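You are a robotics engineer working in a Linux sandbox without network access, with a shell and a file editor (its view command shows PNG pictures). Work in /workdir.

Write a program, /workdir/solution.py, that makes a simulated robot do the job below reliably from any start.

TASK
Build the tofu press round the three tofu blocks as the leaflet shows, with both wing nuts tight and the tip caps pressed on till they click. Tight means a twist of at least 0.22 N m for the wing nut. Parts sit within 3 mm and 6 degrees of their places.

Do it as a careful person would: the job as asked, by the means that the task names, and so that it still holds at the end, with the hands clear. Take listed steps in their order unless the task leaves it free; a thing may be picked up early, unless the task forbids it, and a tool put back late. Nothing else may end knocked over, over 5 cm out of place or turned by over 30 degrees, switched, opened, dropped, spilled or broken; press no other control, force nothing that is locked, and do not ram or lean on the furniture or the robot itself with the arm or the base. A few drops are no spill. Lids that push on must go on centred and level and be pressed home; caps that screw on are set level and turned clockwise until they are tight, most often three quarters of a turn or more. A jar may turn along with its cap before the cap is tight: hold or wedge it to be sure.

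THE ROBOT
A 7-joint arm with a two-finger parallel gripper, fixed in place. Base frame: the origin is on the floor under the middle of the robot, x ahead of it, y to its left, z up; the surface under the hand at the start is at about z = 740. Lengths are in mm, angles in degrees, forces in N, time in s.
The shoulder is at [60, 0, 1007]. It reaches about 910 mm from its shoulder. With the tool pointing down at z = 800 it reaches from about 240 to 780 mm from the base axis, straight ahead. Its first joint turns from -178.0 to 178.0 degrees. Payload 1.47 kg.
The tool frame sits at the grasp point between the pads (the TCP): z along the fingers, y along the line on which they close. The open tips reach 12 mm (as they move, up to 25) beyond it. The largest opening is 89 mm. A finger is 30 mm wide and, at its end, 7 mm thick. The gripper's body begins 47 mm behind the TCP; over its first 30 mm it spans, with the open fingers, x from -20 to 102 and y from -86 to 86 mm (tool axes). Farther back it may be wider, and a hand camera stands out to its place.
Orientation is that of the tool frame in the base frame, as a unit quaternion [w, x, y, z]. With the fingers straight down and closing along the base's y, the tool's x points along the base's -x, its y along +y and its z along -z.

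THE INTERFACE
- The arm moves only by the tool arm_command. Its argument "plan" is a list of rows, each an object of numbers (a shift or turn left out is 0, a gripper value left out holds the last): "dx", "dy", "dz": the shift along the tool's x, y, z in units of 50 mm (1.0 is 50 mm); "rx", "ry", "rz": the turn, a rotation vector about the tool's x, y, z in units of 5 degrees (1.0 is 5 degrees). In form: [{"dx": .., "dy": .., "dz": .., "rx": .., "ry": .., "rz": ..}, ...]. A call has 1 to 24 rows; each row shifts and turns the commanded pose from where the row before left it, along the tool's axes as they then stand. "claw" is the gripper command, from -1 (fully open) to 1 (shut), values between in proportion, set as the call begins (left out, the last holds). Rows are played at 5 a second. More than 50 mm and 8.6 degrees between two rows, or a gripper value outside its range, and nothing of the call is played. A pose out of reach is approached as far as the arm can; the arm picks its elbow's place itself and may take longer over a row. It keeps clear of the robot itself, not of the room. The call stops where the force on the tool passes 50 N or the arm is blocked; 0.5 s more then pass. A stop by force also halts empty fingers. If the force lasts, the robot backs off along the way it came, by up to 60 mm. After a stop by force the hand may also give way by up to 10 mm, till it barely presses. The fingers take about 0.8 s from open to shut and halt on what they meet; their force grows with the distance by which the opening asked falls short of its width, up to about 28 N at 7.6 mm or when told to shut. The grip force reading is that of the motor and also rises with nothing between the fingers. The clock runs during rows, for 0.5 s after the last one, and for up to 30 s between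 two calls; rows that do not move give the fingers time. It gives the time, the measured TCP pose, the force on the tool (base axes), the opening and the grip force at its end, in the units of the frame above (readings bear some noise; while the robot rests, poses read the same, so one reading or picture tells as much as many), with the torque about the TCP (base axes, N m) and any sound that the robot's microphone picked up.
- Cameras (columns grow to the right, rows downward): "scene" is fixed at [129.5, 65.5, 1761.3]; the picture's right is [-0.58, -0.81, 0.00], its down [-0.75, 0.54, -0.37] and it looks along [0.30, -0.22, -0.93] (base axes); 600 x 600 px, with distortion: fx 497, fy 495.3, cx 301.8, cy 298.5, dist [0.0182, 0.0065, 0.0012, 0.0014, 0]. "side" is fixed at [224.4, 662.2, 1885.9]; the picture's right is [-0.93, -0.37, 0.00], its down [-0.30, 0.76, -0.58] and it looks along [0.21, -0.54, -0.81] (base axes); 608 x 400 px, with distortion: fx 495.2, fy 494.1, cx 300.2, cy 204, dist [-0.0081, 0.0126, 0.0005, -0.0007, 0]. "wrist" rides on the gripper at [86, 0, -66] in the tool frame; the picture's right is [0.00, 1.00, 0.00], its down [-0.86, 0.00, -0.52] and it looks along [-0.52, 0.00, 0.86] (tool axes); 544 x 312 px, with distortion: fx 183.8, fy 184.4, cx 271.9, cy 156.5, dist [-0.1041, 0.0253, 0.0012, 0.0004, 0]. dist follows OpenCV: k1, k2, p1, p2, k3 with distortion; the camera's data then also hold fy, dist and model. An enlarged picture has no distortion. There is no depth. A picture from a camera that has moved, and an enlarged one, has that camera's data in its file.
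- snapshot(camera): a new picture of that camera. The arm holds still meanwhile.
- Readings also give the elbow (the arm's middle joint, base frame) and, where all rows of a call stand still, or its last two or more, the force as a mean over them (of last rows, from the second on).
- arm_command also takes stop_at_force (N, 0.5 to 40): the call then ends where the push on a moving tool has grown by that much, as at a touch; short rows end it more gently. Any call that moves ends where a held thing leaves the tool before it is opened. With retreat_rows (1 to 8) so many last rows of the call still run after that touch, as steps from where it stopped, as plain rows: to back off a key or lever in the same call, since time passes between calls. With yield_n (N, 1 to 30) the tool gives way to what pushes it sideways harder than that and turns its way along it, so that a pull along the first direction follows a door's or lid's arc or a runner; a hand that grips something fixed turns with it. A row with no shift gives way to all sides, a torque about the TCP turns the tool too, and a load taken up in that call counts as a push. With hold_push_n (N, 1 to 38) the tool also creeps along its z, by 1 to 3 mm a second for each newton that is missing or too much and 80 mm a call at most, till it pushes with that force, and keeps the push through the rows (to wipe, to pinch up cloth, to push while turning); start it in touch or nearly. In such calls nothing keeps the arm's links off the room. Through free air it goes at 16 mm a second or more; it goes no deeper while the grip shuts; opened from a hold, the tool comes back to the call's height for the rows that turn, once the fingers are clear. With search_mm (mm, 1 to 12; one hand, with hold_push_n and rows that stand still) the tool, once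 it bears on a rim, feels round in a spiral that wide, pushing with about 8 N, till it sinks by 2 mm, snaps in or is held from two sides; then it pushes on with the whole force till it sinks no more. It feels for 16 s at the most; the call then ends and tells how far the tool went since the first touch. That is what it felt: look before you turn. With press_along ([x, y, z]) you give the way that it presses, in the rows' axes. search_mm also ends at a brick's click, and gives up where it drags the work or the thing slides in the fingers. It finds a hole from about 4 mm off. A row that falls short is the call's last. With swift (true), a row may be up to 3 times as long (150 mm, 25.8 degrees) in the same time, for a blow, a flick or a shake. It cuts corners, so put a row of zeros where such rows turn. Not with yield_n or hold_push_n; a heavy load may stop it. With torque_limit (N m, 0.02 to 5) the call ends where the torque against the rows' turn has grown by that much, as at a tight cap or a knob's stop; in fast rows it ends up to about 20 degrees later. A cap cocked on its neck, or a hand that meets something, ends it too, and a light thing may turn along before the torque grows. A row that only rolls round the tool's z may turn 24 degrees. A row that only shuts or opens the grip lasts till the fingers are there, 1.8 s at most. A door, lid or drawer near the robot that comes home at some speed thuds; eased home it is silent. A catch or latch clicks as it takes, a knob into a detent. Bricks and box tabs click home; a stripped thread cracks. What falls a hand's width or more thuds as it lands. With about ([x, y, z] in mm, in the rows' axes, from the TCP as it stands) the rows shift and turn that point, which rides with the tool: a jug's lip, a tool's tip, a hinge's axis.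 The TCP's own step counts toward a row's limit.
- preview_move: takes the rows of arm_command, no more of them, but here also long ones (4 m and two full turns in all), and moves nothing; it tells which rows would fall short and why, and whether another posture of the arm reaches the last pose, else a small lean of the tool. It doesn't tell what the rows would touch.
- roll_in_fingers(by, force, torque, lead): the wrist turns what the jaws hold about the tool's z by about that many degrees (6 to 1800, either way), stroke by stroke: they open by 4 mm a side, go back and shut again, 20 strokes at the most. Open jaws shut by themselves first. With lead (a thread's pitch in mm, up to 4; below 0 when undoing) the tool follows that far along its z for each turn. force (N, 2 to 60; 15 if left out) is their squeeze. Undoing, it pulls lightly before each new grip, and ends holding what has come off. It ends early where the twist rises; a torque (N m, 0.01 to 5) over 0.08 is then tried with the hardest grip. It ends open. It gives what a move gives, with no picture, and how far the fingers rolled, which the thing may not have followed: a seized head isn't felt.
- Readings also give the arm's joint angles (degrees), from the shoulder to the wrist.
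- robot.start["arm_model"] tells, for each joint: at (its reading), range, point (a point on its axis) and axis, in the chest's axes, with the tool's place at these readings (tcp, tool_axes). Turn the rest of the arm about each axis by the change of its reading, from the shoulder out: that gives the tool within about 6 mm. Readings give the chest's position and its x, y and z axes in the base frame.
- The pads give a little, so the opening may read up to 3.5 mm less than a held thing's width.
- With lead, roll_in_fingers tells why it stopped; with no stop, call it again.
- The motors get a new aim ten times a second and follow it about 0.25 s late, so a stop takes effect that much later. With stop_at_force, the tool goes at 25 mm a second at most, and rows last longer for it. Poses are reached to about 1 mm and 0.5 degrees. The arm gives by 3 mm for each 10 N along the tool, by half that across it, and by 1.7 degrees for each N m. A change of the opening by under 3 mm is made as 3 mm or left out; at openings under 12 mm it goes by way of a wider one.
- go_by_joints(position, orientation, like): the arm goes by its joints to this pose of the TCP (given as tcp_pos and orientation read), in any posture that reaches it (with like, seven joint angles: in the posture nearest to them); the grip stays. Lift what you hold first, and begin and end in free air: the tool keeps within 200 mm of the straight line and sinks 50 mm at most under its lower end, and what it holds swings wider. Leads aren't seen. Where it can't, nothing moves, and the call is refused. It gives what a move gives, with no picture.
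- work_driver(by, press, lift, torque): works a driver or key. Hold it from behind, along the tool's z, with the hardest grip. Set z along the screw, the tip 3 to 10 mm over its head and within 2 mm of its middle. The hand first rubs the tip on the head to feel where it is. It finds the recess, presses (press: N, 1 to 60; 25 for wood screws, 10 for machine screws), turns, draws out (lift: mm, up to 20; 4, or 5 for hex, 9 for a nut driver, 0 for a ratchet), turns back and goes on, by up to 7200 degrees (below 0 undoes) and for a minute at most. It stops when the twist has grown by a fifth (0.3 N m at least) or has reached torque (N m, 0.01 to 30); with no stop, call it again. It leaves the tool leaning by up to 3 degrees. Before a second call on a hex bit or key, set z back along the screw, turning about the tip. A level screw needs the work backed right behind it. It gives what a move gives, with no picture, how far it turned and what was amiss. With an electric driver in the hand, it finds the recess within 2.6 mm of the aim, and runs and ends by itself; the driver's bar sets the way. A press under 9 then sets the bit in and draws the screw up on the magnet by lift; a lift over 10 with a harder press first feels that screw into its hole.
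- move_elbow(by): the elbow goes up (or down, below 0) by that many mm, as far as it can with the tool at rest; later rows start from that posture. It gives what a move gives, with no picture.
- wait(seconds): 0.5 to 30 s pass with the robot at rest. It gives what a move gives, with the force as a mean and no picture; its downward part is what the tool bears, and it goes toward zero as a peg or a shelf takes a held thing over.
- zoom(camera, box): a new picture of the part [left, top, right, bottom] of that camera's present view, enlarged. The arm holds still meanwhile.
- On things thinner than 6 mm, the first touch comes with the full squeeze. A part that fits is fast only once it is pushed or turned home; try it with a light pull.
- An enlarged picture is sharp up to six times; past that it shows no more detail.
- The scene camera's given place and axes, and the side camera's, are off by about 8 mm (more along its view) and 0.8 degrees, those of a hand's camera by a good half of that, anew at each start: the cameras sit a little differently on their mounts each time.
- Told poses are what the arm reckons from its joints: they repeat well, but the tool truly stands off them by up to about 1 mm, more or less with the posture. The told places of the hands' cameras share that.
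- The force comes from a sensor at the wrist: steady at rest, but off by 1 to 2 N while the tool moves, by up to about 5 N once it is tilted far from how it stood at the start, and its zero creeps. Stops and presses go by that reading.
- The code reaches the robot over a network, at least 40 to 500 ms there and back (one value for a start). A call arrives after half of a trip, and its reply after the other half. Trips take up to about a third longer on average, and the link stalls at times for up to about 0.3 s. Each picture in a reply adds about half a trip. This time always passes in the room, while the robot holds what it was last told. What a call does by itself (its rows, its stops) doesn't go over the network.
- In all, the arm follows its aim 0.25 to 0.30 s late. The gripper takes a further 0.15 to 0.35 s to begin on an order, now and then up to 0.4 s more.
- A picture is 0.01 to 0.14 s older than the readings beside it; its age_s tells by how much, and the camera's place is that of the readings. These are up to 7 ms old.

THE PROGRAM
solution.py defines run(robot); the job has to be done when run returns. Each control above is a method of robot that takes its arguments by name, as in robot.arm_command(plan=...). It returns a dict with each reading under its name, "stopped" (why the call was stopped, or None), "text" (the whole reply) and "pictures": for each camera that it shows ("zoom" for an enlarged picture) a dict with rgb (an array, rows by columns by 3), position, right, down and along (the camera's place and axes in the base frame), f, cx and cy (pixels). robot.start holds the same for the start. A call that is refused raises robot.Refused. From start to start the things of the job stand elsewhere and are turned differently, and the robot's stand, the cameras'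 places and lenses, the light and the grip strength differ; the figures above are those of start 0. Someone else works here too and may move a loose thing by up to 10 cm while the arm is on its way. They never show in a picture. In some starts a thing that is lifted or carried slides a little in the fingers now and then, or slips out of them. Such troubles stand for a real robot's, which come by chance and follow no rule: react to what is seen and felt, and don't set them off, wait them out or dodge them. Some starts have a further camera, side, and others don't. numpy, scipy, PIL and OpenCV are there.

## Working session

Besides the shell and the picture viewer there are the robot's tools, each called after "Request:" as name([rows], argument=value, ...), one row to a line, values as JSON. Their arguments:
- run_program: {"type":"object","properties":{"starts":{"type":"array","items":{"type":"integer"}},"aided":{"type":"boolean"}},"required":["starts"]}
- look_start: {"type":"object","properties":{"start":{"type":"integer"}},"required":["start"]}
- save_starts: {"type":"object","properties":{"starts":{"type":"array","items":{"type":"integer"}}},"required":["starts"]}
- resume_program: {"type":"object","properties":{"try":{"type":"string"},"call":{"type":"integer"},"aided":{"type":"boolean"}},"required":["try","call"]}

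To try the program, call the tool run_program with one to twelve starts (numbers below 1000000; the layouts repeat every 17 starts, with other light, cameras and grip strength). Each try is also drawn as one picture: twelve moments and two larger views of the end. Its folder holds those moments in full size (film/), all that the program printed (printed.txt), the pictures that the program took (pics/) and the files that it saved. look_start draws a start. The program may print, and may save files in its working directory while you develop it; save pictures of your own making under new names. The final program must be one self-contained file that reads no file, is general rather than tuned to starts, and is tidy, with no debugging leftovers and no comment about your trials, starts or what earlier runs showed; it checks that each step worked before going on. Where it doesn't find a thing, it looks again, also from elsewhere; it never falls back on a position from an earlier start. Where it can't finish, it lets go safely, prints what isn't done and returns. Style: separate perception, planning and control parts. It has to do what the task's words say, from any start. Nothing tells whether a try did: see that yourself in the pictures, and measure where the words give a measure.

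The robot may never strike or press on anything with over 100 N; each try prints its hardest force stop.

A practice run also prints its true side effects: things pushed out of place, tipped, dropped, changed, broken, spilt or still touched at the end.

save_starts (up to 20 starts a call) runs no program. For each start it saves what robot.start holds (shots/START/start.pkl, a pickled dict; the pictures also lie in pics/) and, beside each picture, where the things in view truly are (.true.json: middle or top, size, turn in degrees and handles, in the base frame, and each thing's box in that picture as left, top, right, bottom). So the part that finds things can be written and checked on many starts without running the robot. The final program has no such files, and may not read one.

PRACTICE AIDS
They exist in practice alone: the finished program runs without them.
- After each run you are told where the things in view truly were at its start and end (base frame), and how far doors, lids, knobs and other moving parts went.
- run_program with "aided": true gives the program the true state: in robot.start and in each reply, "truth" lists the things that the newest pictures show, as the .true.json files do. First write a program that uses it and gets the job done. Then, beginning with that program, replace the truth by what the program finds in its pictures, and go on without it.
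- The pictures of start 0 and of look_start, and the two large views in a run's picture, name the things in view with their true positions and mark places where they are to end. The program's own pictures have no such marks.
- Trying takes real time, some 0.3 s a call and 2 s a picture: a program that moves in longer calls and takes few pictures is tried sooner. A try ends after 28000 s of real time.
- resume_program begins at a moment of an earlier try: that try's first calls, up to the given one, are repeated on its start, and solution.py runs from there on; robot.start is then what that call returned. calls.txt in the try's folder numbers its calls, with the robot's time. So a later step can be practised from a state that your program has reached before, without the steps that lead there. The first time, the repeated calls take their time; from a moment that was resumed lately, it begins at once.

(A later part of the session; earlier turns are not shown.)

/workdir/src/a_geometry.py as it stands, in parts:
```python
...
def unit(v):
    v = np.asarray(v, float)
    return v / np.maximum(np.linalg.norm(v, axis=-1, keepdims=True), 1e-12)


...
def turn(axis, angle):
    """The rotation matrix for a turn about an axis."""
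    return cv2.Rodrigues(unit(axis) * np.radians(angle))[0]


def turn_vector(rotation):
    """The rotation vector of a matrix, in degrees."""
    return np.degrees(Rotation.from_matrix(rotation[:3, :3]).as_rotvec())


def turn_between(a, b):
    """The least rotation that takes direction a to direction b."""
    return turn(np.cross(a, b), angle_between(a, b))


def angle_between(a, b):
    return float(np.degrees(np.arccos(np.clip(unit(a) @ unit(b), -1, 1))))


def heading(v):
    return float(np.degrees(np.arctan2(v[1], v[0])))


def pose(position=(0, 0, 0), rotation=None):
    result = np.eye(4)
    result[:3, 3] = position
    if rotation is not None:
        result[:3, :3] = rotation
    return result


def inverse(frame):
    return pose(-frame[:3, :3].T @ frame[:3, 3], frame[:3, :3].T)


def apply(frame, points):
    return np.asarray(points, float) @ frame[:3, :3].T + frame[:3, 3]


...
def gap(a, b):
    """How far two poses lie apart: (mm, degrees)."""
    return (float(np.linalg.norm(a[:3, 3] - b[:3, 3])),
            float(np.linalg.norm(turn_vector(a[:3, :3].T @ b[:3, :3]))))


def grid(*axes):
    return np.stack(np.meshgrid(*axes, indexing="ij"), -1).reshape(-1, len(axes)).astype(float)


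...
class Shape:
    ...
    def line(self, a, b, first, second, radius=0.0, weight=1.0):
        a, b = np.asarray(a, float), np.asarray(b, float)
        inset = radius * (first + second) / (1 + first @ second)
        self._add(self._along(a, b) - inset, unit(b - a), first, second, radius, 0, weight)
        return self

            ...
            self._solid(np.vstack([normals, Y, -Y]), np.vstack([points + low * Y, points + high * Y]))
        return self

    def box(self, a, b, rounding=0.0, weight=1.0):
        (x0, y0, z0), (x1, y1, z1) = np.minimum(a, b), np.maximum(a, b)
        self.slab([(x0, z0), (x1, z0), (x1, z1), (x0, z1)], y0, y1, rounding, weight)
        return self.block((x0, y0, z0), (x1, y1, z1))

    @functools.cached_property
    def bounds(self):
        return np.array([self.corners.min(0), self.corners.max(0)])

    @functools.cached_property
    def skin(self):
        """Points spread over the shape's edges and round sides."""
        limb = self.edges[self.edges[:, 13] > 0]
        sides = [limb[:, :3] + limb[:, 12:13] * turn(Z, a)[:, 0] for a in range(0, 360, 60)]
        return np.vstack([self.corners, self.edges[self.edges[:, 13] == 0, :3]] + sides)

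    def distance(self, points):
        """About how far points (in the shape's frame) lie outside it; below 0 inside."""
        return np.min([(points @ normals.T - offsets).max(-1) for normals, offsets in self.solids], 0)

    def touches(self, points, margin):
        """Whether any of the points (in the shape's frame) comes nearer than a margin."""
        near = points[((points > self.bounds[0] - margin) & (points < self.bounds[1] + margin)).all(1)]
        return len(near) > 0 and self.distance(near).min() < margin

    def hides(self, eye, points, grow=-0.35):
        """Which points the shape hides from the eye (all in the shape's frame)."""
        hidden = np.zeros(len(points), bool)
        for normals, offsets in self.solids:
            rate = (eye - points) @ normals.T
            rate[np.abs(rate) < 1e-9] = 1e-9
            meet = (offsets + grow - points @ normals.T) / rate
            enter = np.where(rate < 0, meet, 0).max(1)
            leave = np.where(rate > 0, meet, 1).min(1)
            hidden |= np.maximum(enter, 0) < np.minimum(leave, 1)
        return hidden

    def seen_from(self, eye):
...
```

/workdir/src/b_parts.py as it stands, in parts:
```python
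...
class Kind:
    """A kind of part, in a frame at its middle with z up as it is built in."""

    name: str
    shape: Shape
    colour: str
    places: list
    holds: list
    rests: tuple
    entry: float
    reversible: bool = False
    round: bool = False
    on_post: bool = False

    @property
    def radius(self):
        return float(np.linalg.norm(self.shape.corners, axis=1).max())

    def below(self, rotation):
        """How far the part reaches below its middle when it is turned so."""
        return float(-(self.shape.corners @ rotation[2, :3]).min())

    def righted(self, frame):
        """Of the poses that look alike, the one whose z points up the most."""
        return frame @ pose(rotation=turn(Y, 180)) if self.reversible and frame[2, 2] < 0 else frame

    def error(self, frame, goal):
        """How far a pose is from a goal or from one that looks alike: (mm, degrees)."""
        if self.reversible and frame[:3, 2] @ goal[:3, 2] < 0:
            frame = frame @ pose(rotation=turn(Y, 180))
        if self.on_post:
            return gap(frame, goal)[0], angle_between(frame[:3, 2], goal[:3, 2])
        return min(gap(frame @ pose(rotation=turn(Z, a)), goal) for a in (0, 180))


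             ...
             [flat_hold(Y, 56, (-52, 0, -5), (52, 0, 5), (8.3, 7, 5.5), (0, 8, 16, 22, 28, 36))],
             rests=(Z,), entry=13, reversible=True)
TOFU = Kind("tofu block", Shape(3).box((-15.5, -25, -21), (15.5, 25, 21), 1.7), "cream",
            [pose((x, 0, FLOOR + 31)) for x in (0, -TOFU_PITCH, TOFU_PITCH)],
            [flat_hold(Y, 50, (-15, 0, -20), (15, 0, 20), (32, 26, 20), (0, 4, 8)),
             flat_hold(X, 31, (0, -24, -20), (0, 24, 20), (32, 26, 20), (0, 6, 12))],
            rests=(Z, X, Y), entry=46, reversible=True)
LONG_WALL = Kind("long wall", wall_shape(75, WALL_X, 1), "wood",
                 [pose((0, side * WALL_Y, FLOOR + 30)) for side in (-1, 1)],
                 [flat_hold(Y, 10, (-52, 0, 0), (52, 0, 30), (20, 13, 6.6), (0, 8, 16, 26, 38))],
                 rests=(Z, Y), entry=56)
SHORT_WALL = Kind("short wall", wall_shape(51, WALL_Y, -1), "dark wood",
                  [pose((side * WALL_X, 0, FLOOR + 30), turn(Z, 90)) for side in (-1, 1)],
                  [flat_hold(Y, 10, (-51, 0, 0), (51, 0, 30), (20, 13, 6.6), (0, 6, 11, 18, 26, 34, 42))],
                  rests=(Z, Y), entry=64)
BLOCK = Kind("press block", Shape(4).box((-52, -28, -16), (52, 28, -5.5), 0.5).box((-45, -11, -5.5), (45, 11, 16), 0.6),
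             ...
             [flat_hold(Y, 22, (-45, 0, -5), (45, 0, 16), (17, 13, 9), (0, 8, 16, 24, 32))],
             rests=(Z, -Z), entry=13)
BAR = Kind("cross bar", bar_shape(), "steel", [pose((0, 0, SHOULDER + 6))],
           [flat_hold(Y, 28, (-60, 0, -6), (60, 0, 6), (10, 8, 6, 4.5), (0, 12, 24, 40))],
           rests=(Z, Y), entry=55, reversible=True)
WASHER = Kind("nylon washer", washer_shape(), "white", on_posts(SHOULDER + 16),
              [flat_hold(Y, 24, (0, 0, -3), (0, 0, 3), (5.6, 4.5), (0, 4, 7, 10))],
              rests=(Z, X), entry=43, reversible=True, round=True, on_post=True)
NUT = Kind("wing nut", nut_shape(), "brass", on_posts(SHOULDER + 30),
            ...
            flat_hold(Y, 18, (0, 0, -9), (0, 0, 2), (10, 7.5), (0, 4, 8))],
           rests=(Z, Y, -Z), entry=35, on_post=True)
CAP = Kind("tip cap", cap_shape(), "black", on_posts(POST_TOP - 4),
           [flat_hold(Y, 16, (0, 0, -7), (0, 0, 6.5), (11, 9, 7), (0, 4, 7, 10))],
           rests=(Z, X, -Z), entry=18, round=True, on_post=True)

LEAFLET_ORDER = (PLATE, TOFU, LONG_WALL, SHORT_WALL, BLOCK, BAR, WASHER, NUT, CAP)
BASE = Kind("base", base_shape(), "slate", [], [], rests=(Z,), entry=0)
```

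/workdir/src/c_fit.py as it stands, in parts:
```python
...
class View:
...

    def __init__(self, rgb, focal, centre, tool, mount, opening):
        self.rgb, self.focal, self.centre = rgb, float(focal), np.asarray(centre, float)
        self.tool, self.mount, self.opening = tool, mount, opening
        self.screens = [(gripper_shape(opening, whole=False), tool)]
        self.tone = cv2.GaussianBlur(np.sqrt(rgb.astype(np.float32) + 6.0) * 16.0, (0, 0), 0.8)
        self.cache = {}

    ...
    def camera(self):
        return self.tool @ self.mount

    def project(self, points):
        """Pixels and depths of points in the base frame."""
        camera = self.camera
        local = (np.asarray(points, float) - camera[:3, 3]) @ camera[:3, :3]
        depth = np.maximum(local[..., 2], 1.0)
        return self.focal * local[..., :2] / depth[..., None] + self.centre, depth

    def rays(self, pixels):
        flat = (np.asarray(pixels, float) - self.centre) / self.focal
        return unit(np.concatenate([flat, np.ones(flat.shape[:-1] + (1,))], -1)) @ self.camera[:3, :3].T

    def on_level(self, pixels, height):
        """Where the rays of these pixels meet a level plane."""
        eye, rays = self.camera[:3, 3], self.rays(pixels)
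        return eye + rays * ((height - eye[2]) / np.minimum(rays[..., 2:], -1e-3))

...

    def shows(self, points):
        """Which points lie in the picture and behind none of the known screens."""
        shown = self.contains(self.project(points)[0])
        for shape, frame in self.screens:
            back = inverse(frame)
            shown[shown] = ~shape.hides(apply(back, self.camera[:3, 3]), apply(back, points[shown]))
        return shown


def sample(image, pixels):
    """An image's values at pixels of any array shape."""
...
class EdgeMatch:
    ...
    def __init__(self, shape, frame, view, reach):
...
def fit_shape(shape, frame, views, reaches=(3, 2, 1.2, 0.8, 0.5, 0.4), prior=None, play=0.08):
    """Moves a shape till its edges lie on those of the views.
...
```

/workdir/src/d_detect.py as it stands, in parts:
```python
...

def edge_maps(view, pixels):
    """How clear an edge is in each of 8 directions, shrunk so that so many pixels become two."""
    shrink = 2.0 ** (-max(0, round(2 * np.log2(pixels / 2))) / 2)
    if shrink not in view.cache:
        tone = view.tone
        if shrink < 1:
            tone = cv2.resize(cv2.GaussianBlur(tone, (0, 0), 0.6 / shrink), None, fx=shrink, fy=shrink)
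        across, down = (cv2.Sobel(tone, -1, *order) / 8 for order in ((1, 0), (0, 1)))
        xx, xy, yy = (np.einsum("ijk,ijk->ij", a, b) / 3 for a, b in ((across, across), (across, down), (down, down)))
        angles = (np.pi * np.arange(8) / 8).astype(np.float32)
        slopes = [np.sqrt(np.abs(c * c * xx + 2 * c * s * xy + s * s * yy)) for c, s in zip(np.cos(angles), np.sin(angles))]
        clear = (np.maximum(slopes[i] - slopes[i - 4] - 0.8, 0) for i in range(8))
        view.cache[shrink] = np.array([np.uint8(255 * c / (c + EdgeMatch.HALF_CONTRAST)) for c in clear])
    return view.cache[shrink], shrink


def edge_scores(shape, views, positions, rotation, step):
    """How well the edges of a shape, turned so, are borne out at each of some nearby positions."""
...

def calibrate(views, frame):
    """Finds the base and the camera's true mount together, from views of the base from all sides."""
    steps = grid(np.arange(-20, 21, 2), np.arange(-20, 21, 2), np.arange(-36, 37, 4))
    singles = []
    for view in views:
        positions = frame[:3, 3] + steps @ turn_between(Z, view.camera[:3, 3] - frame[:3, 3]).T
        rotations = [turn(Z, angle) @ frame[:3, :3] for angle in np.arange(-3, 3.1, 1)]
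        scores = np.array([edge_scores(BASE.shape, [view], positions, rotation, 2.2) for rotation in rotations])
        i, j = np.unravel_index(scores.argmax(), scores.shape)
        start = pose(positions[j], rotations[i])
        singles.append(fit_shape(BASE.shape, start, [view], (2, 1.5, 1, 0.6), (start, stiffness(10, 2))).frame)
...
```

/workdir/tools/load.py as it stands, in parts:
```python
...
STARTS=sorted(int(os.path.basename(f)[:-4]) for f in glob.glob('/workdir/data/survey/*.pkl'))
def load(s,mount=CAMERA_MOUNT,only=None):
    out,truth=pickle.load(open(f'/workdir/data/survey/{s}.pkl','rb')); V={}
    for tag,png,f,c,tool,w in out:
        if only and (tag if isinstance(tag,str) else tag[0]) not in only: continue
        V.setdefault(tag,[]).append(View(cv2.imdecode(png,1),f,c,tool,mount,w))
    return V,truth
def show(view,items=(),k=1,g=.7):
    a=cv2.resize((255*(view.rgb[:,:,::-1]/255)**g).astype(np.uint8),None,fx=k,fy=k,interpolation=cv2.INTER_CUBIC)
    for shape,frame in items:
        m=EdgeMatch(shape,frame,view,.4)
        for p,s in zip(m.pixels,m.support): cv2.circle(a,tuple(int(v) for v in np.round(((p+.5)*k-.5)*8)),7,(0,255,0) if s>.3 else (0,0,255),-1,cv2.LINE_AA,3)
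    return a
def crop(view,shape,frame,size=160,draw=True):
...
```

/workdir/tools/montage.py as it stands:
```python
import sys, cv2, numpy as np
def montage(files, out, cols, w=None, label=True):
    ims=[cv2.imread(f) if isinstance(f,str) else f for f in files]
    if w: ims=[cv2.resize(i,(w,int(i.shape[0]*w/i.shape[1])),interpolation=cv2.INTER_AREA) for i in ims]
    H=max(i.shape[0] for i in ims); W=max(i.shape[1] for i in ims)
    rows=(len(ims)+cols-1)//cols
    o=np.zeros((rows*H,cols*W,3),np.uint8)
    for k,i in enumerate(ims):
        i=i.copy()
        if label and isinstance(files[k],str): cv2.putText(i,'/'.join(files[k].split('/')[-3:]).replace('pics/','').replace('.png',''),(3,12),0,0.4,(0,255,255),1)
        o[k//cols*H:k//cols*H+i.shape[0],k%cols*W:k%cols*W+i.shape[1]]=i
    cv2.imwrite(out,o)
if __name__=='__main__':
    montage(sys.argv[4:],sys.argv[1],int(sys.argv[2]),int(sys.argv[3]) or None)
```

```bash
cd /workdir && python3 - <<'E'
s=open('src/c_fit.py').read()
s=s.replace('''    def __init__(self, rgb, focal, centre, tool, mount, opening):
        self.rgb, self.focal, self.centre = rgb, float(focal), np.asarray(centre, float)
        self.tool, self.mount, self.opening = tool, mount, opening
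''','''    def __init__(self, rgb, focal, centre, tool, mount, opening, tint=np.zeros(3)):
        self.rgb, self.focal, self.centre = rgb, float(focal), np.asarray(centre, float)
        self.tool, self.mount, self.opening, self.tint = tool, mount, opening, tint
''')
s=s.replace('''    def shows(self, points):''','''    def colours(self, pixels):
        """Redness, yellowness and brightness (as logarithms) at pixels, measured from those of the mats."""
        red, green, blue = np.moveaxis(2 * np.log(sample(self.tone, pixels) / 16), -1, 0)
        return np.stack([red - green, green - blue, green], -1) - self.tint

    def shows(self, points):''')
open('src/c_fit.py','w').write(s)
s=open('src/a_geometry.py').read()
s=s.replace('''    return turn(np.cross(a, b), angle_between(a, b))''','''    axis = np.cross(a, b)
    return turn(axis if np.linalg.norm(axis) > 1e-9 else np.cross(a, np.roll(a, 1)), angle_between(a, b))''')
s=s.replace('''        hidden = np.zeros(len(points), bool)
        for normals, offsets in self.solids:
            rate = (eye - points) @ normals.T
            rate[np.abs(rate) < 1e-9] = 1e-9
            meet = (offsets + grow - points @ normals.T) / rate
            enter = np.where(rate < 0, meet, 0).max(1)
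            leave = np.where(rate > 0, meet, 1).min(1)
            hidden |= np.maximum(enter, 0) < np.minimum(leave, 1)
        return hidden
''','''        normals, offsets, firsts = self.planes
        rate = normals @ (eye - points).T + 1e-9
        meet = ((offsets + grow)[:, None] - normals @ points.T) / rate
        enter = np.maximum.reduceat(np.where(rate < 0, meet, 0), firsts)
        leave = np.minimum.reduceat(np.where(rate > 0, meet, 1), firsts)
        return (enter < leave).any(0)
''')
s=s.replace('''        return np.min([(points @ normals.T - offsets).max(-1) for normals, offsets in self.solids], 0)
''','''        normals, offsets, firsts = self.planes
        return np.maximum.reduceat(normals @ points.T - offsets[:, None], firsts).min(0)
''')
s=s.replace('''    @functools.cached_property
    def skin(self):''','''    @functools.cached_property
    def planes(self):
        """The normals and offsets of all faces, and the index of each solid's first face."""
        normals, offsets = zip(*self.solids)
        return np.vstack(normals), np.concatenate(offsets), np.cumsum([0] + [len(o) for o in offsets[:-1]])

    @functools.cached_property
    def skin(self):''')
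open('src/a_geometry.py','w').write(s)
s=open('src/b_parts.py').read()
s=s.replace("    entry: float\n","    entry: float\n    grain: float\n    leans: tuple = ()\n")
s=s.replace("rests=(Z,), entry=13, reversible","rests=(Z,), entry=13, grain=5, reversible")
s=s.replace("entry=46,","entry=46, grain=4.5,").replace("entry=56)","entry=56, grain=6)").replace("entry=64)","entry=64, grain=5)")
s=s.replace("rests=(Z, -Z), entry=13)","rests=(Z, -Z), entry=13, grain=6)").replace("entry=55,","entry=55, grain=7, leans=((0, 0.45, 0.9),),")
s=s.replace("entry=43,","entry=43, grain=2.5, leans=((0.68, 0, 0.73),),").replace("entry=35,","entry=35, grain=3, leans=((0.5, 0, 0.87), (0, 0.5, 0.87)),").replace("entry=18,","entry=18, grain=2.5,")
s=s.replace("rests=(Z,), entry=0)","rests=(Z,), entry=0, grain=9)")
open('src/b_parts.py','w').write(s)
s=open('src/d_detect.py').read()
s=s.replace('''

def edge_maps(''','''
# Ranges of redness, yellowness and brightness, and how much a colour stands out from what lies round it.
COLOURS = {
    "mat": ((-0.08, -0.08, -0.55), (0.06, 0.06, 0.7), 0.6),
    "slate": ((-0.02, -0.1, -1.6), (0.16, 0.14, -0.5), 0.3),
    "steel": ((0.08, 0.03, -0.8), (0.22, 0.22, 1.2), 0.4),
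    "white": ((0.09, 0.08, -0.15), (0.22, 0.22, 1.2), 0.6),
    "cream": ((0.13, 0.2, -1.1), (0.33, 0.44, 0.9), 0.6),
    "wood": ((0.32, 0.38, -1.1), (0.56, 0.72, 0.7), 0.1),
    "dark wood": ((0.27, 0.08, -2.0), (0.7, 0.5, -0.5), 0.2),
    "brass": ((0.15, 0.8, -2.0), (0.8, 3.5, 1.2), 0.5),
    "black": ((-0.1, -0.15, -4.0), (0.24, 0.18, -0.85), 0.6),
}


def likeness(view, pixels, colour):
    """How much the picture has a colour at these pixels, from 0 to 1."""
    low, high, _ = COLOURS[colour]
    values = view.colours(pixels)
    beyond = np.maximum(np.maximum(low - values, values - high), 0) / (0.05 + 0.1 * np.abs(values) + [0, 0, 0.15])
    return np.exp(-(beyond ** 2).sum(-1))


def mat_tint(views, points):
    """The colour of the pale blue mats, which is the reference for all others."""
    values = np.vstack([view.colours(view.project(points[view.shows(points)])[0]) + view.tint for view in views])
    values = values[values[:, 2] > np.median(values[:, 2])]
    warmth = values[:, 0] + values[:, 1]
    return np.median(values[warmth < np.percentile(warmth, 2) + 0.12], 0)


def edge_maps(''')
s=s.replace('''

def calibrate(''','''

def resting_rotations(kind, ups):
    """The rotations with one of these directions of a part upward, in steps that suit its size."""
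    rotations = []
    for up in ups:
        level = abs(up[2]) == 1
        period = 180 if level or (kind.reversible and max(up) == 1) else 360
        count = 1 if level and kind.round else int(np.ceil(np.radians(period) * kind.radius / kind.grain / 1.3))
        rotations += [turn(Z, period * i / count) @ turn_between(up, Z) for i in range(count)]
    return rotations


def coloured_spots(kind, views, spots):
    """The spots above which all views that show them (two, if there are two) have the part's colour."""
    core = max(0.35 * np.diff(kind.shape.bounds, axis=0).min(), 6.5)
    ring = np.array([core * turn(Z, a)[:, 0] for a in range(0, 360, 60)] + [0 * Z])
    points = spots + min(kind.below(np.eye(3)), 15) * Z
    shown = np.array([view.shows(points) for view in views])
    shares = np.array([likeness(view, view.project(points[:, None] + ring)[0], kind.colour).mean(1) for view in views])
    agreeing = (shown & (shares > 0.25)).sum(0)
    return spots[(agreeing >= min(2, len(views))) & (agreeing >= 0.66 * shown.sum(0))]


def judged(kind, frame, views, reaches, prior=None, play=0.1):
    """The fit of a part that starts at a pose, with its colour taken into account."""
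    fit = fit_shape(kind.shape, frame, views, reaches, prior, play)
    values = []
    for view, match in zip(views, fit.matches):
        step = (match.normals * np.maximum(1.6 / match.scale, 2.2)[:, None])[match.outline]
        inside, outside = (likeness(view, match.pixels[match.outline] + side * step, kind.colour) for side in (-1, 1))
        values += list((0.25 + 0.75 * inside) * (1 - COLOURS[kind.colour][2] * outside))
    fit.frame, fit.colour = kind.righted(fit.frame), float(np.sqrt(np.mean(values or 0)))
    return fit


def guesses(kind, views, spots, ups):
    """Rough poses of a part that rests on one of the spots, the likeliest first."""
    spots, found = coloured_spots(kind, views, spots), []
    cells = np.unique(np.floor(spots[:, :2] / 130), axis=0, return_inverse=True)[1].ravel()
    for cell in np.unique(cells):
        near = spots[cells == cell]
        seeing = sorted(views, key=lambda view: -view.shows(near).mean())
        seeing = seeing[:2] + [view for view in seeing[2:4] if view.shows(near).mean() > 0.8]
        for rotation in resting_rotations(kind, ups):
            positions = near + kind.below(rotation) * Z
            scores = edge_scores(kind.shape, seeing, positions, rotation, kind.grain)
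            for _ in range(3):
                best = scores.argmax()
                found.append((scores[best], pose(positions[best], rotation)))
                scores[np.linalg.norm(positions - positions[best], axis=1) < 3 * kind.grain] = 0
    return [frame for score, frame in sorted(found, key=lambda item: -item[0]) if score > 0.1]


def find(kind, views, spots, count=1, ups=None, play=0.15):
    """The best fits of a part on the spots, each at another place, the best first."""
    groups = []
    for frame in guesses(kind, views, spots, ups or kind.rests + kind.leans)[:400]:
        group = next((g for g in groups if np.linalg.norm(g[0][:3, 3] - frame[:3, 3]) < 4 * kind.grain), None)
        if group is None:
            groups.append([frame])
        elif len(group) < 6 and all(kind.mismatch(frame, other) > 1.6 * kind.grain for other in group):
            group.append(frame)
    fits = []
    for group in groups[:count + 3]:
        rough = [judged(kind, frame, views, kind.grain * np.array([0.8, 0.5, 0.3]), play=play) for frame in group]
        fits.append(judged(kind, max(rough, key=lambda fit: fit.score).frame, views, (1.5, 1, 0.6, 0.4), play=play))
    fits.sort(key=lambda fit: -fit.score)
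    return [fit for i, fit in enumerate(fits) if not any(overlap(kind, fit.frame, kind, other.frame) for other in fits[:i])]


def overlap(kind, frame, other, place):
    """Whether two parts would stand in one another."""
    points = np.vstack([share * kind.shape.skin for share in (1, 0.5)])
    return other.shape.touches(apply(inverse(place) @ frame, points), -3.0)


def calibrate(''')
open('src/d_detect.py','w').write(s)
s=open('src/b_parts.py').read()
s=s.replace('''    def error(self, frame, goal):''','''    def twins(self):
        """The turns that leave the part as it is."""
        flips = [np.eye(3), turn(Y, 180)][:1 + self.reversible]
        return [pose(rotation=turn(Z, a) @ flip) for flip in flips for a in (0, 180)]

    def mismatch(self, frame, other):
        """How far (mm) the part's surface lies apart in two poses, at the most."""
        if self.round:
            tilt = angle_between(frame[:3, 2], other[:3, 2])
            angle = min(tilt, 180 - tilt) if self.reversible else tilt
        else:
            angle = min(gap(frame @ twin, other)[1] for twin in self.twins())
        return gap(frame, other)[0] + self.radius * np.radians(angle)

    def error(self, frame, goal):''')
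open('src/b_parts.py','w').write(s)
s=open('src/a_geometry.py').read()
s=s.replace('''    return (float(np.linalg.norm(a[:3, 3] - b[:3, 3])),
            float(np.linalg.norm(turn_vector(a[:3, :3].T @ b[:3, :3]))))''','''    chord = np.linalg.norm(a[:3, :3] - b[:3, :3]) / np.sqrt(8)
    return float(np.linalg.norm(a[:3, 3] - b[:3, 3])), float(np.degrees(2 * np.arcsin(min(chord, 1))))''')
open('src/a_geometry.py','w').write(s)
E
cat > tools/det.py <<'E'
from load import *
from d_detect import *
K={k.name:k for k in LEAFLET_ORDER}
R=pickle.load(open('../data/ref.pkl','rb'))
def one(s):
    V,truth=load(s,R[s]['mount'],['over','walls','near','far']); B=R[s]['base']; out=[]; ims=[]
    tint=mat_tint(V['over'],grid(np.arange(-500,500,10),np.arange(-500,500,10),[10])+B[:3,3])
    for vs in V.values():
        for v in vs: v.tint=tint
    for k in LEAFLET_ORDER:
        if NAMES and k.name[:2] not in NAMES: continue
        ref=[f for n,f,e,c in R[s]['parts'] if n==k.name]; vs=V['walls'] if k in(LONG_WALL,SHORT_WALL,BAR) else V['far'] if k is TOFU else V['near']
        c=np.mean([v.on_level(np.array(v.rgb.shape[1::-1])/2,750) for v in vs],0); a=np.arange(-230,230,k.grain)
        spots=grid(a,a,(0,10,18) if k is BAR else (0,10))+[c[0],c[1],B[2,3]]; t0=time.process_time()
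        fits=find(k,vs,spots,len(k.places)); t=time.process_time()-t0; n=len(k.places)
        txt=''
        for i,f in enumerate(fits[:n+1]):
            e=min(k.mismatch(f.frame,r) for r in ref); d=min(gap(f.frame,r)[0] for r in ref)
            txt+=('|' if i==n else ' ')+f'{f.score*100:.0f}'
            if i<n and e>3 and not(k is CAP and d>15): txt+=f'!{e:.0f}'; ims+=[crop(v,k.shape,f.frame) for v in (vs*2)[:3]]
        out.append(f'{k.name[:2]}{txt} ({t:.0f})')
    return f'{s} '+'  '.join(out),ims
NAMES=sys.argv[1:]
if __name__=='__main__':
    import multiprocessing as mp
    I=[]
    for txt,ims in mp.Pool(2).imap(one,STARTS): print(txt); I+=ims
    if I: montage(I[:72],'/tmp/m.png',9)
E
cd tools && time python3 det.py
```

```text
17 dr 75 (1)  to 74 68 66|44 (1)  lo 36!23 31!260 (3)  sh 58 58|24 (2)  pr 58|23 (1)  cr 64!92|22 (3)  ny 66 65|42 (1)  wi 62 62 (1)  ti 65 63|25 (1)
18 dr 79 (1)  to 71 43!181 38!163 (1)  lo 60 56|30 (4)  sh 57 57|24 (3)  pr 59!212|35 (2)  cr 66 (3)  ny 71 67|34 (1)  wi 66 65 (2)  ti 56 49|25 (1)
19 dr 79 (0)  to 71 71 59|43 (2)  lo 35!221 22!170 (3)  sh 63 63|28 (2)  pr 56!213|29 (1)  cr 70!8 (2)  ny 75 71|44 (1)  wi 65 64 (1)  ti 70 67|27 (1)
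20 dr 74 (1)  to 68 62 53!186|45 (1)  lo 31!225 30!332|26 (3)  sh 60 59|24 (3)  pr 55|23 (2)  cr 68!4|25 (2)  ny 75 68|30 (1)  wi 68 66 (2)  ti 60 52|32 (1)
21 dr 73 (1)  to 69 67 62!241|47 (1)  lo 62 57|25 (3)  sh 57 55|29 (2)  pr 57|34 (2)  cr 60|18 (2)  ny 73 69|41 (1)  wi 64 63 (2)  ti 65 53|31 (1)
22 dr 71 (1)  to 65 62 47!170|37 (2)  lo 24!213 19!259|17 (3)  sh 56 56|20 (3)  pr 57|25 (2)  cr 65|23 (2)  ny 69 64|36 (1)  wi 61 58|22 (2)  ti 60 49|37 (1)
23 dr 75 (1)  to 77 76 66|40 (2)  lo 60 57|30 (3)  sh 54 54|28 (3)  pr 55|42 (2)  cr 70|23 (2)  ny 67 66|15 (1)  wi 61 60 (2)  ti 65 62|32 (1)
24 dr 73 (1)  to 74 70 70|40 (2)  lo 24!226 18!168 (4)  sh 65 63|15 (3)  pr 60|35 (2)  cr 72!9|26 (3)  ny 75 69|30 (1)  wi 68 63|20 (3)  ti 52 52|28 (1)
25 dr 71 (1)  to 73 62 53|51 (2)  lo 63 60|24 (4)  sh 55 54|38 (2)  pr 52|30 (2)  cr 30!93|14 (3)  ny 67 67|20 (1)  wi 65 61|18 (1)  ti 65 61|28 (1)
26 dr 75 (1)  to 78 74 53!153|53 (1)  lo 36!23 29!235 (3)  sh 59 59|31 (2)  pr 60!213|20 (2)  cr 71|28 (2)  ny 76 70|13 (1)  wi 72 67 (2)  ti 63!35 62|29 (1)
28 dr 81 (1)  to 81 77 71|50 (1)  lo 61 58|39 (3)  sh 58 51|38 (2)  pr 59|42 (1)  cr 63|17 (2)  ny 72 70|34 (1)  wi 68 66|20 (1)  ti 64 60|28 (1)
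29 dr 75 (1)  to 68 66 59|53 (1)  lo 58 56|30 (3)  sh 56 55|25 (3)  pr 60!213|32 (2)  cr 69|20 (2)  ny 68 64|35 (1)  wi 66 48 (1)  ti 64 55|25 (1)
30 dr 75 (1)  to 61 47!21 44!133|27 (2)  lo 58 57|36 (3)  sh 56 52|27 (3)  pr 33!29|27 (2)  cr 50!13|23 (2)  ny 70 61|31 (1)  wi 62 51 (2)  ti 64 64|33 (1)
31 dr 82 (1)  to 82!5 75 69!155|67 (1)  lo 61 30!225|27 (3)  sh 64 62|19 (2)  pr 59!214|34 (2)  cr 69|27 (2)  ny 73 70|35 (1)  wi 66 45!4|26 (3)  ti 72 71|36 (1)
32 dr 84 (1)  to 81 80 76|43 (2)  lo 29!275 25!223 (3)  sh 62 53!4|25 (2)  pr 61|31 (2)  cr 75|32 (2)  ny 80 70|34 (1)  wi 68 45|26 (3)  ti 70 61|26 (1)
real	2m1.183s
user	3m57.913s
sys	0m1.686s
```

View /tmp/m.png

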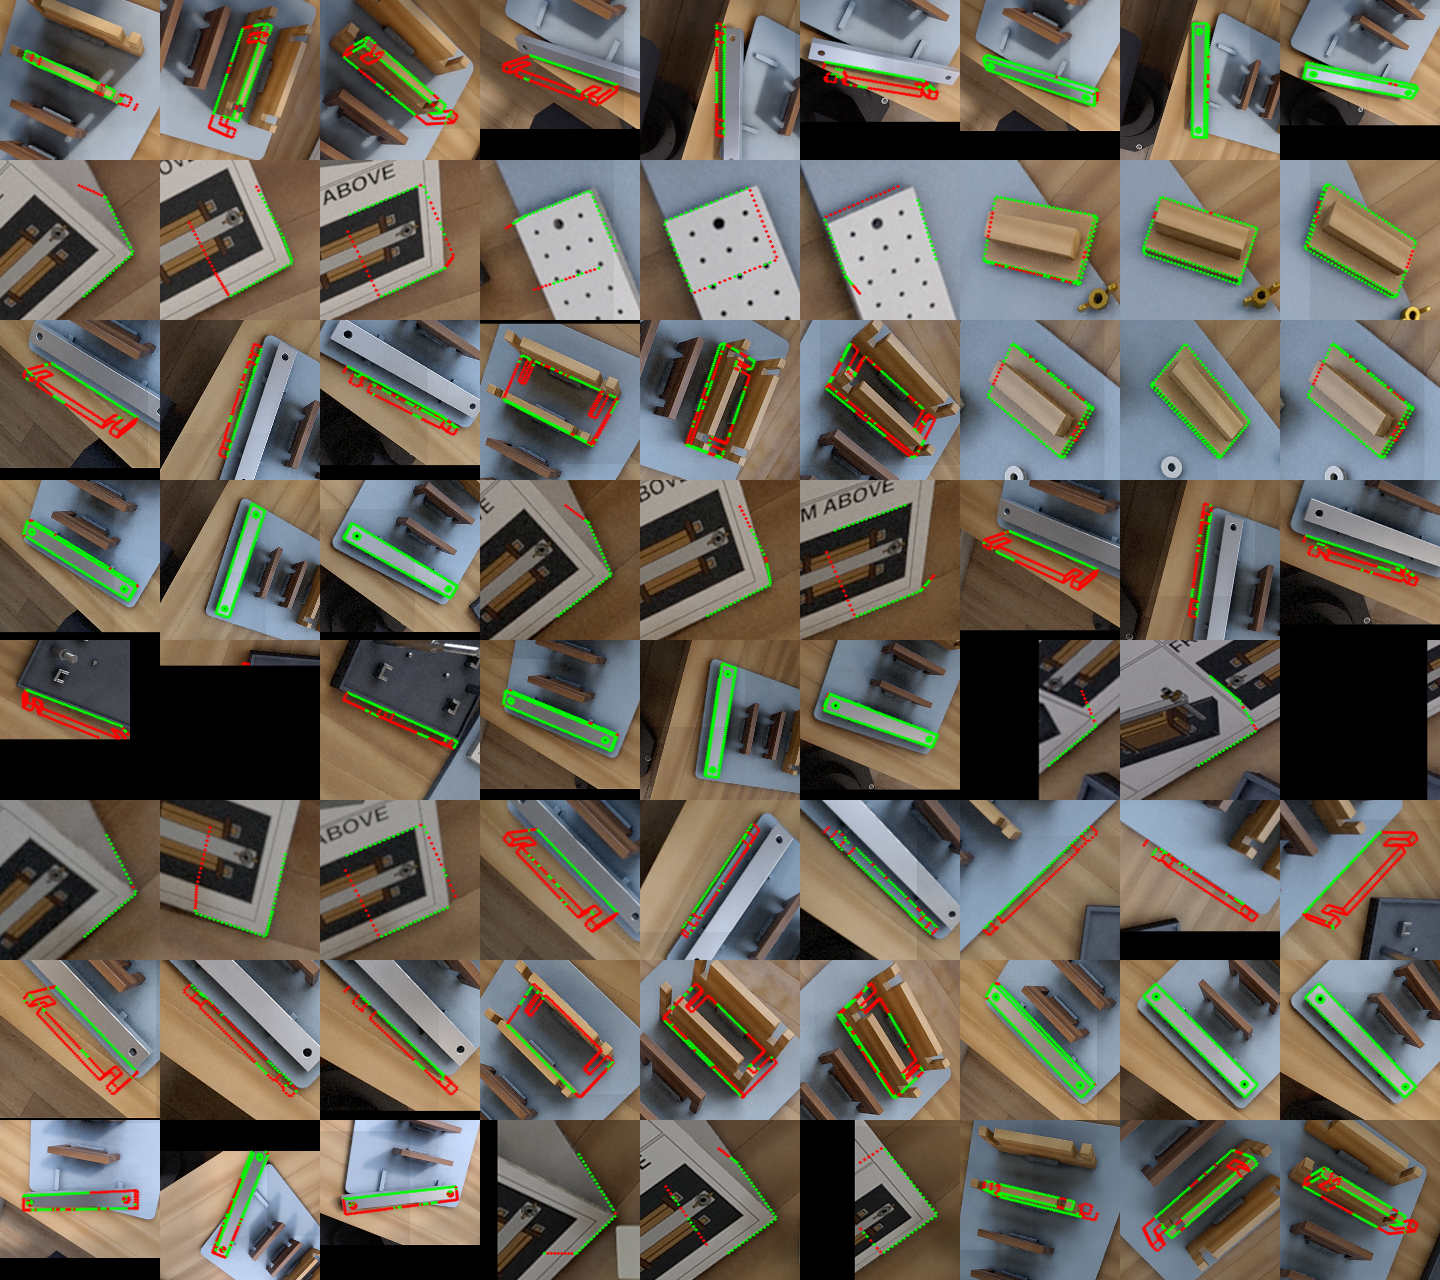

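```bash
cd /workdir/tools && cat > leaf.py <<'E'
from load import *
from d_detect import *
from scipy.optimize import least_squares
R=pickle.load(open('../data/ref.pkl','rb')); ims=[]
for s in STARTS:
    V,truth=load(s,R[s]['mount'],['over']); B=R[s]['base']; vs=V['over']
    tint=mat_tint(vs,grid(np.arange(-500,500,10),np.arange(-500,500,10),[10])+B[:3,3])
    for v in vs: v.tint=tint
    v=vs[1]; H,W=v.rgb.shape[:2]; px=grid(range(H),range(W))[:,::-1].reshape(H,W,2)
    c=v.colours(px); m=((c[...,0]>.07)&(c[...,0]<.27)&(c[...,1]>.07)&(c[...,1]<.27)&(c[...,2]>-.6)).astype(np.uint8)
    # mats on ortho
    a=np.arange(-600,600,2.); P=grid(a,a,[10])+B[:3,3]
    L=np.max([likeness(u,u.project(P)[0],'mat')*u.shows(P) for u in vs],0).reshape(len(a),-1)
    L2=np.nanmedian([np.where(u.shows(P),likeness(u,u.project(P)[0],'mat'),np.nan) for u in vs],0).reshape(len(a),-1)
    cs=cv2.findContours(cv2.morphologyEx((L2>.5).astype(np.uint8),cv2.MORPH_OPEN,np.ones((3,3))),cv2.RETR_EXTERNAL,cv2.CHAIN_APPROX_NONE)[0]
    print(s,[(np.sort(cv2.minAreaRect(c)[1])*2).round() for c in cs if cv2.contourArea(c)>3000])
    if s in (17,23,28): 
        im=show(v); ims.append(im)
        for x in range(0,W,50): cv2.putText(im,str(x),(x,10),0,.3,(0,255,255)); 
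        pts=cv2.goodFeaturesToTrack(cv2.GaussianBlur(v.rgb[:,:,2],(0,0),1),1,0.01,5)
montage(ims,'/tmp/m.png',1)
E
python3 leaf.py 2>&1 | grep -v -i warn
```

```text
  L2=np.nanmedian([np.where(u.shows(P),likeness(u,u.project(P)[0],'mat'),np.nan) for u in vs],0).reshape(len(a),-1)
17 [array([250., 318.]), array([249., 340.])]
18 [array([250., 315.]), array([252., 318.]), array([ 75., 244.])]
19 [array([249., 315.]), array([248., 316.])]
20 [array([247., 318.]), array([ 94., 316.])]
21 [array([247., 318.]), array([250., 322.])]
22 [array([135., 180.]), array([249., 316.]), array([248., 316.])]
23 [array([247., 317.]), array([250., 318.])]
24 [array([248., 318.]), array([247., 316.])]
25 [array([132., 144.]), array([233., 320.]), array([246., 316.])]
26 [array([252., 315.]), array([248., 318.])]
28 [array([250., 319.]), array([248., 316.])]
29 [array([250., 317.]), array([248., 316.]), array([ 95., 490.])]
30 [array([247., 319.]), array([252., 322.]), array([ 68., 350.])]
31 [array([246., 315.]), array([104., 316.]), array([127., 273.]), array([146., 335.])]
32 [array([248., 315.]), array([246., 318.])]
```

View /tmp/m.png

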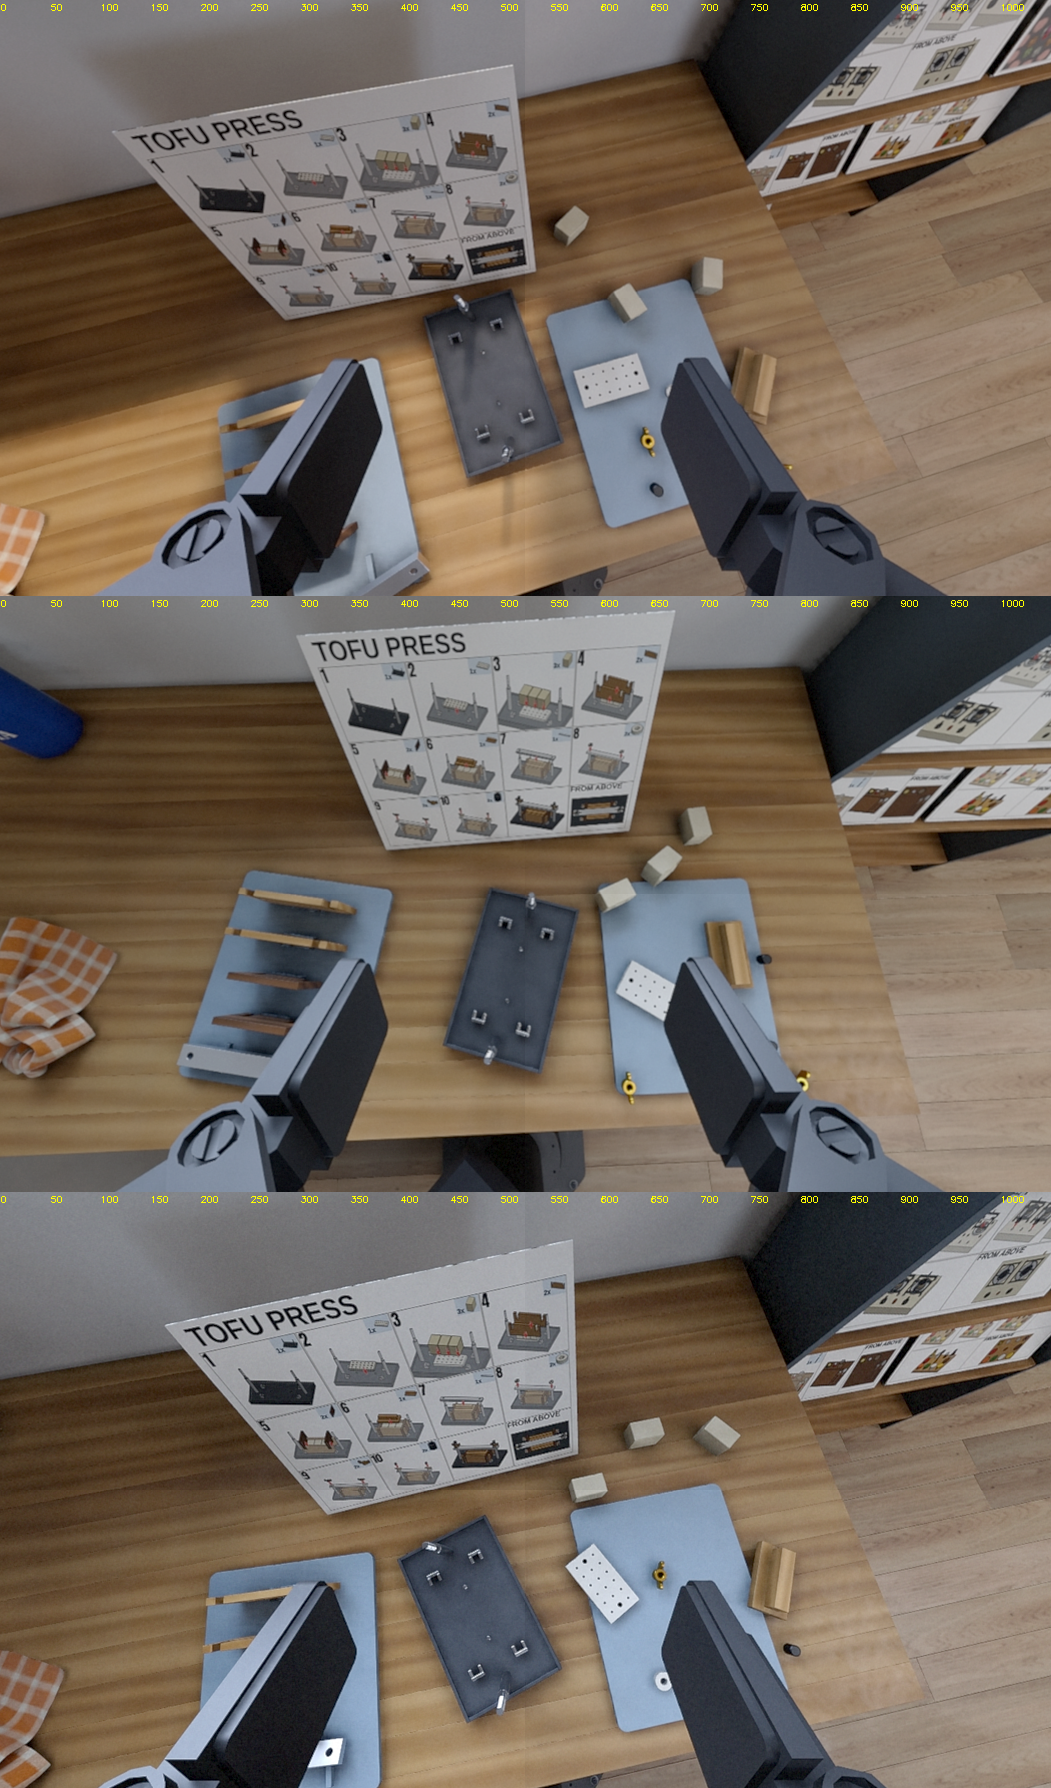

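```bash
cd /workdir/tools && python3 - <<'E'
from load import *
R=pickle.load(open('../data/ref.pkl','rb'))
for k,(s,px) in enumerate({17:[(285,319),(536,271),(113,131),(513,65)],23:[(387,850),(629,831),(297,636),(675,610)],28:[(328,1514),(577,1454),(165,1325),(574,1240)]}.items()):
    v=load(s,R[s]['mount'],['over'])[0]['over'][1]; px=np.array(px,float)-[0,596*k]
    a,b=v.on_level(px[:2],741); u=unit(b-a); e=v.camera[:3,3]; r=v.rays(px[2:])
    tops=[e+d*((p-e)@u)/(d@u)-p for p,d in zip((a,b),r)]
    print(a,b,np.linalg.norm(b-a),[(np.linalg.norm(t).round(),round(angle_between(t,Z),1)) for t in tops])
E
```

```text
[723.68 228.99 741.  ] [ 693.77 -193.82  741.  ] 423.86587634951974 [(np.float64(301.0), 30.1), (np.float64(300.0), 33.2)]
[400.4 643.7 741. ] [713.01 358.87 741.  ] 422.91201933653196 [(np.float64(303.0), 30.1), (np.float64(304.0), 30.6)]
[686.09 198.11 741.  ] [ 708.02 -222.77  741.  ] 421.45051266273543 [(np.float64(303.0), 29.6), (np.float64(305.0), 28.9)]
```

```bash
cd /workdir/tools && python3 - <<'E'
from load import *
R=pickle.load(open('../data/ref.pkl','rb')); ims=[]
for s in (17,21,25,28,30,18):
    V,t=load(s,R[s]['mount']); P=R[s]['parts']
    W=sorted([f for n,f,e,c in P if n=='short wall'],key=lambda f:np.linalg.norm(f[:2,3])); u=unit(W[1][:3,3]-W[0][:3,3]); F=pose(W[1][:3,3]-30*Z,turn(Z,heading(u)))
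    G=grid(np.arange(20,-180,-.5),np.arange(125,-125,-.5),[8]).reshape(400,500,3)
    v=V['walls'][1 if s!=28 else 0]; im=sample(show(v),v.project(apply(F,G))[0]).copy()
    for y in range(-100,101,20): cv2.line(im,(250-2*y,0),(250-2*y,8),(0,255,255))
    for x in range(0,-180,-20): cv2.line(im,(0,40-2*x),(8,40-2*x),(0,255,255))
    ims.append(im)
montage(ims,'/tmp/m.png',3)
E
```

```text
(no output)
```

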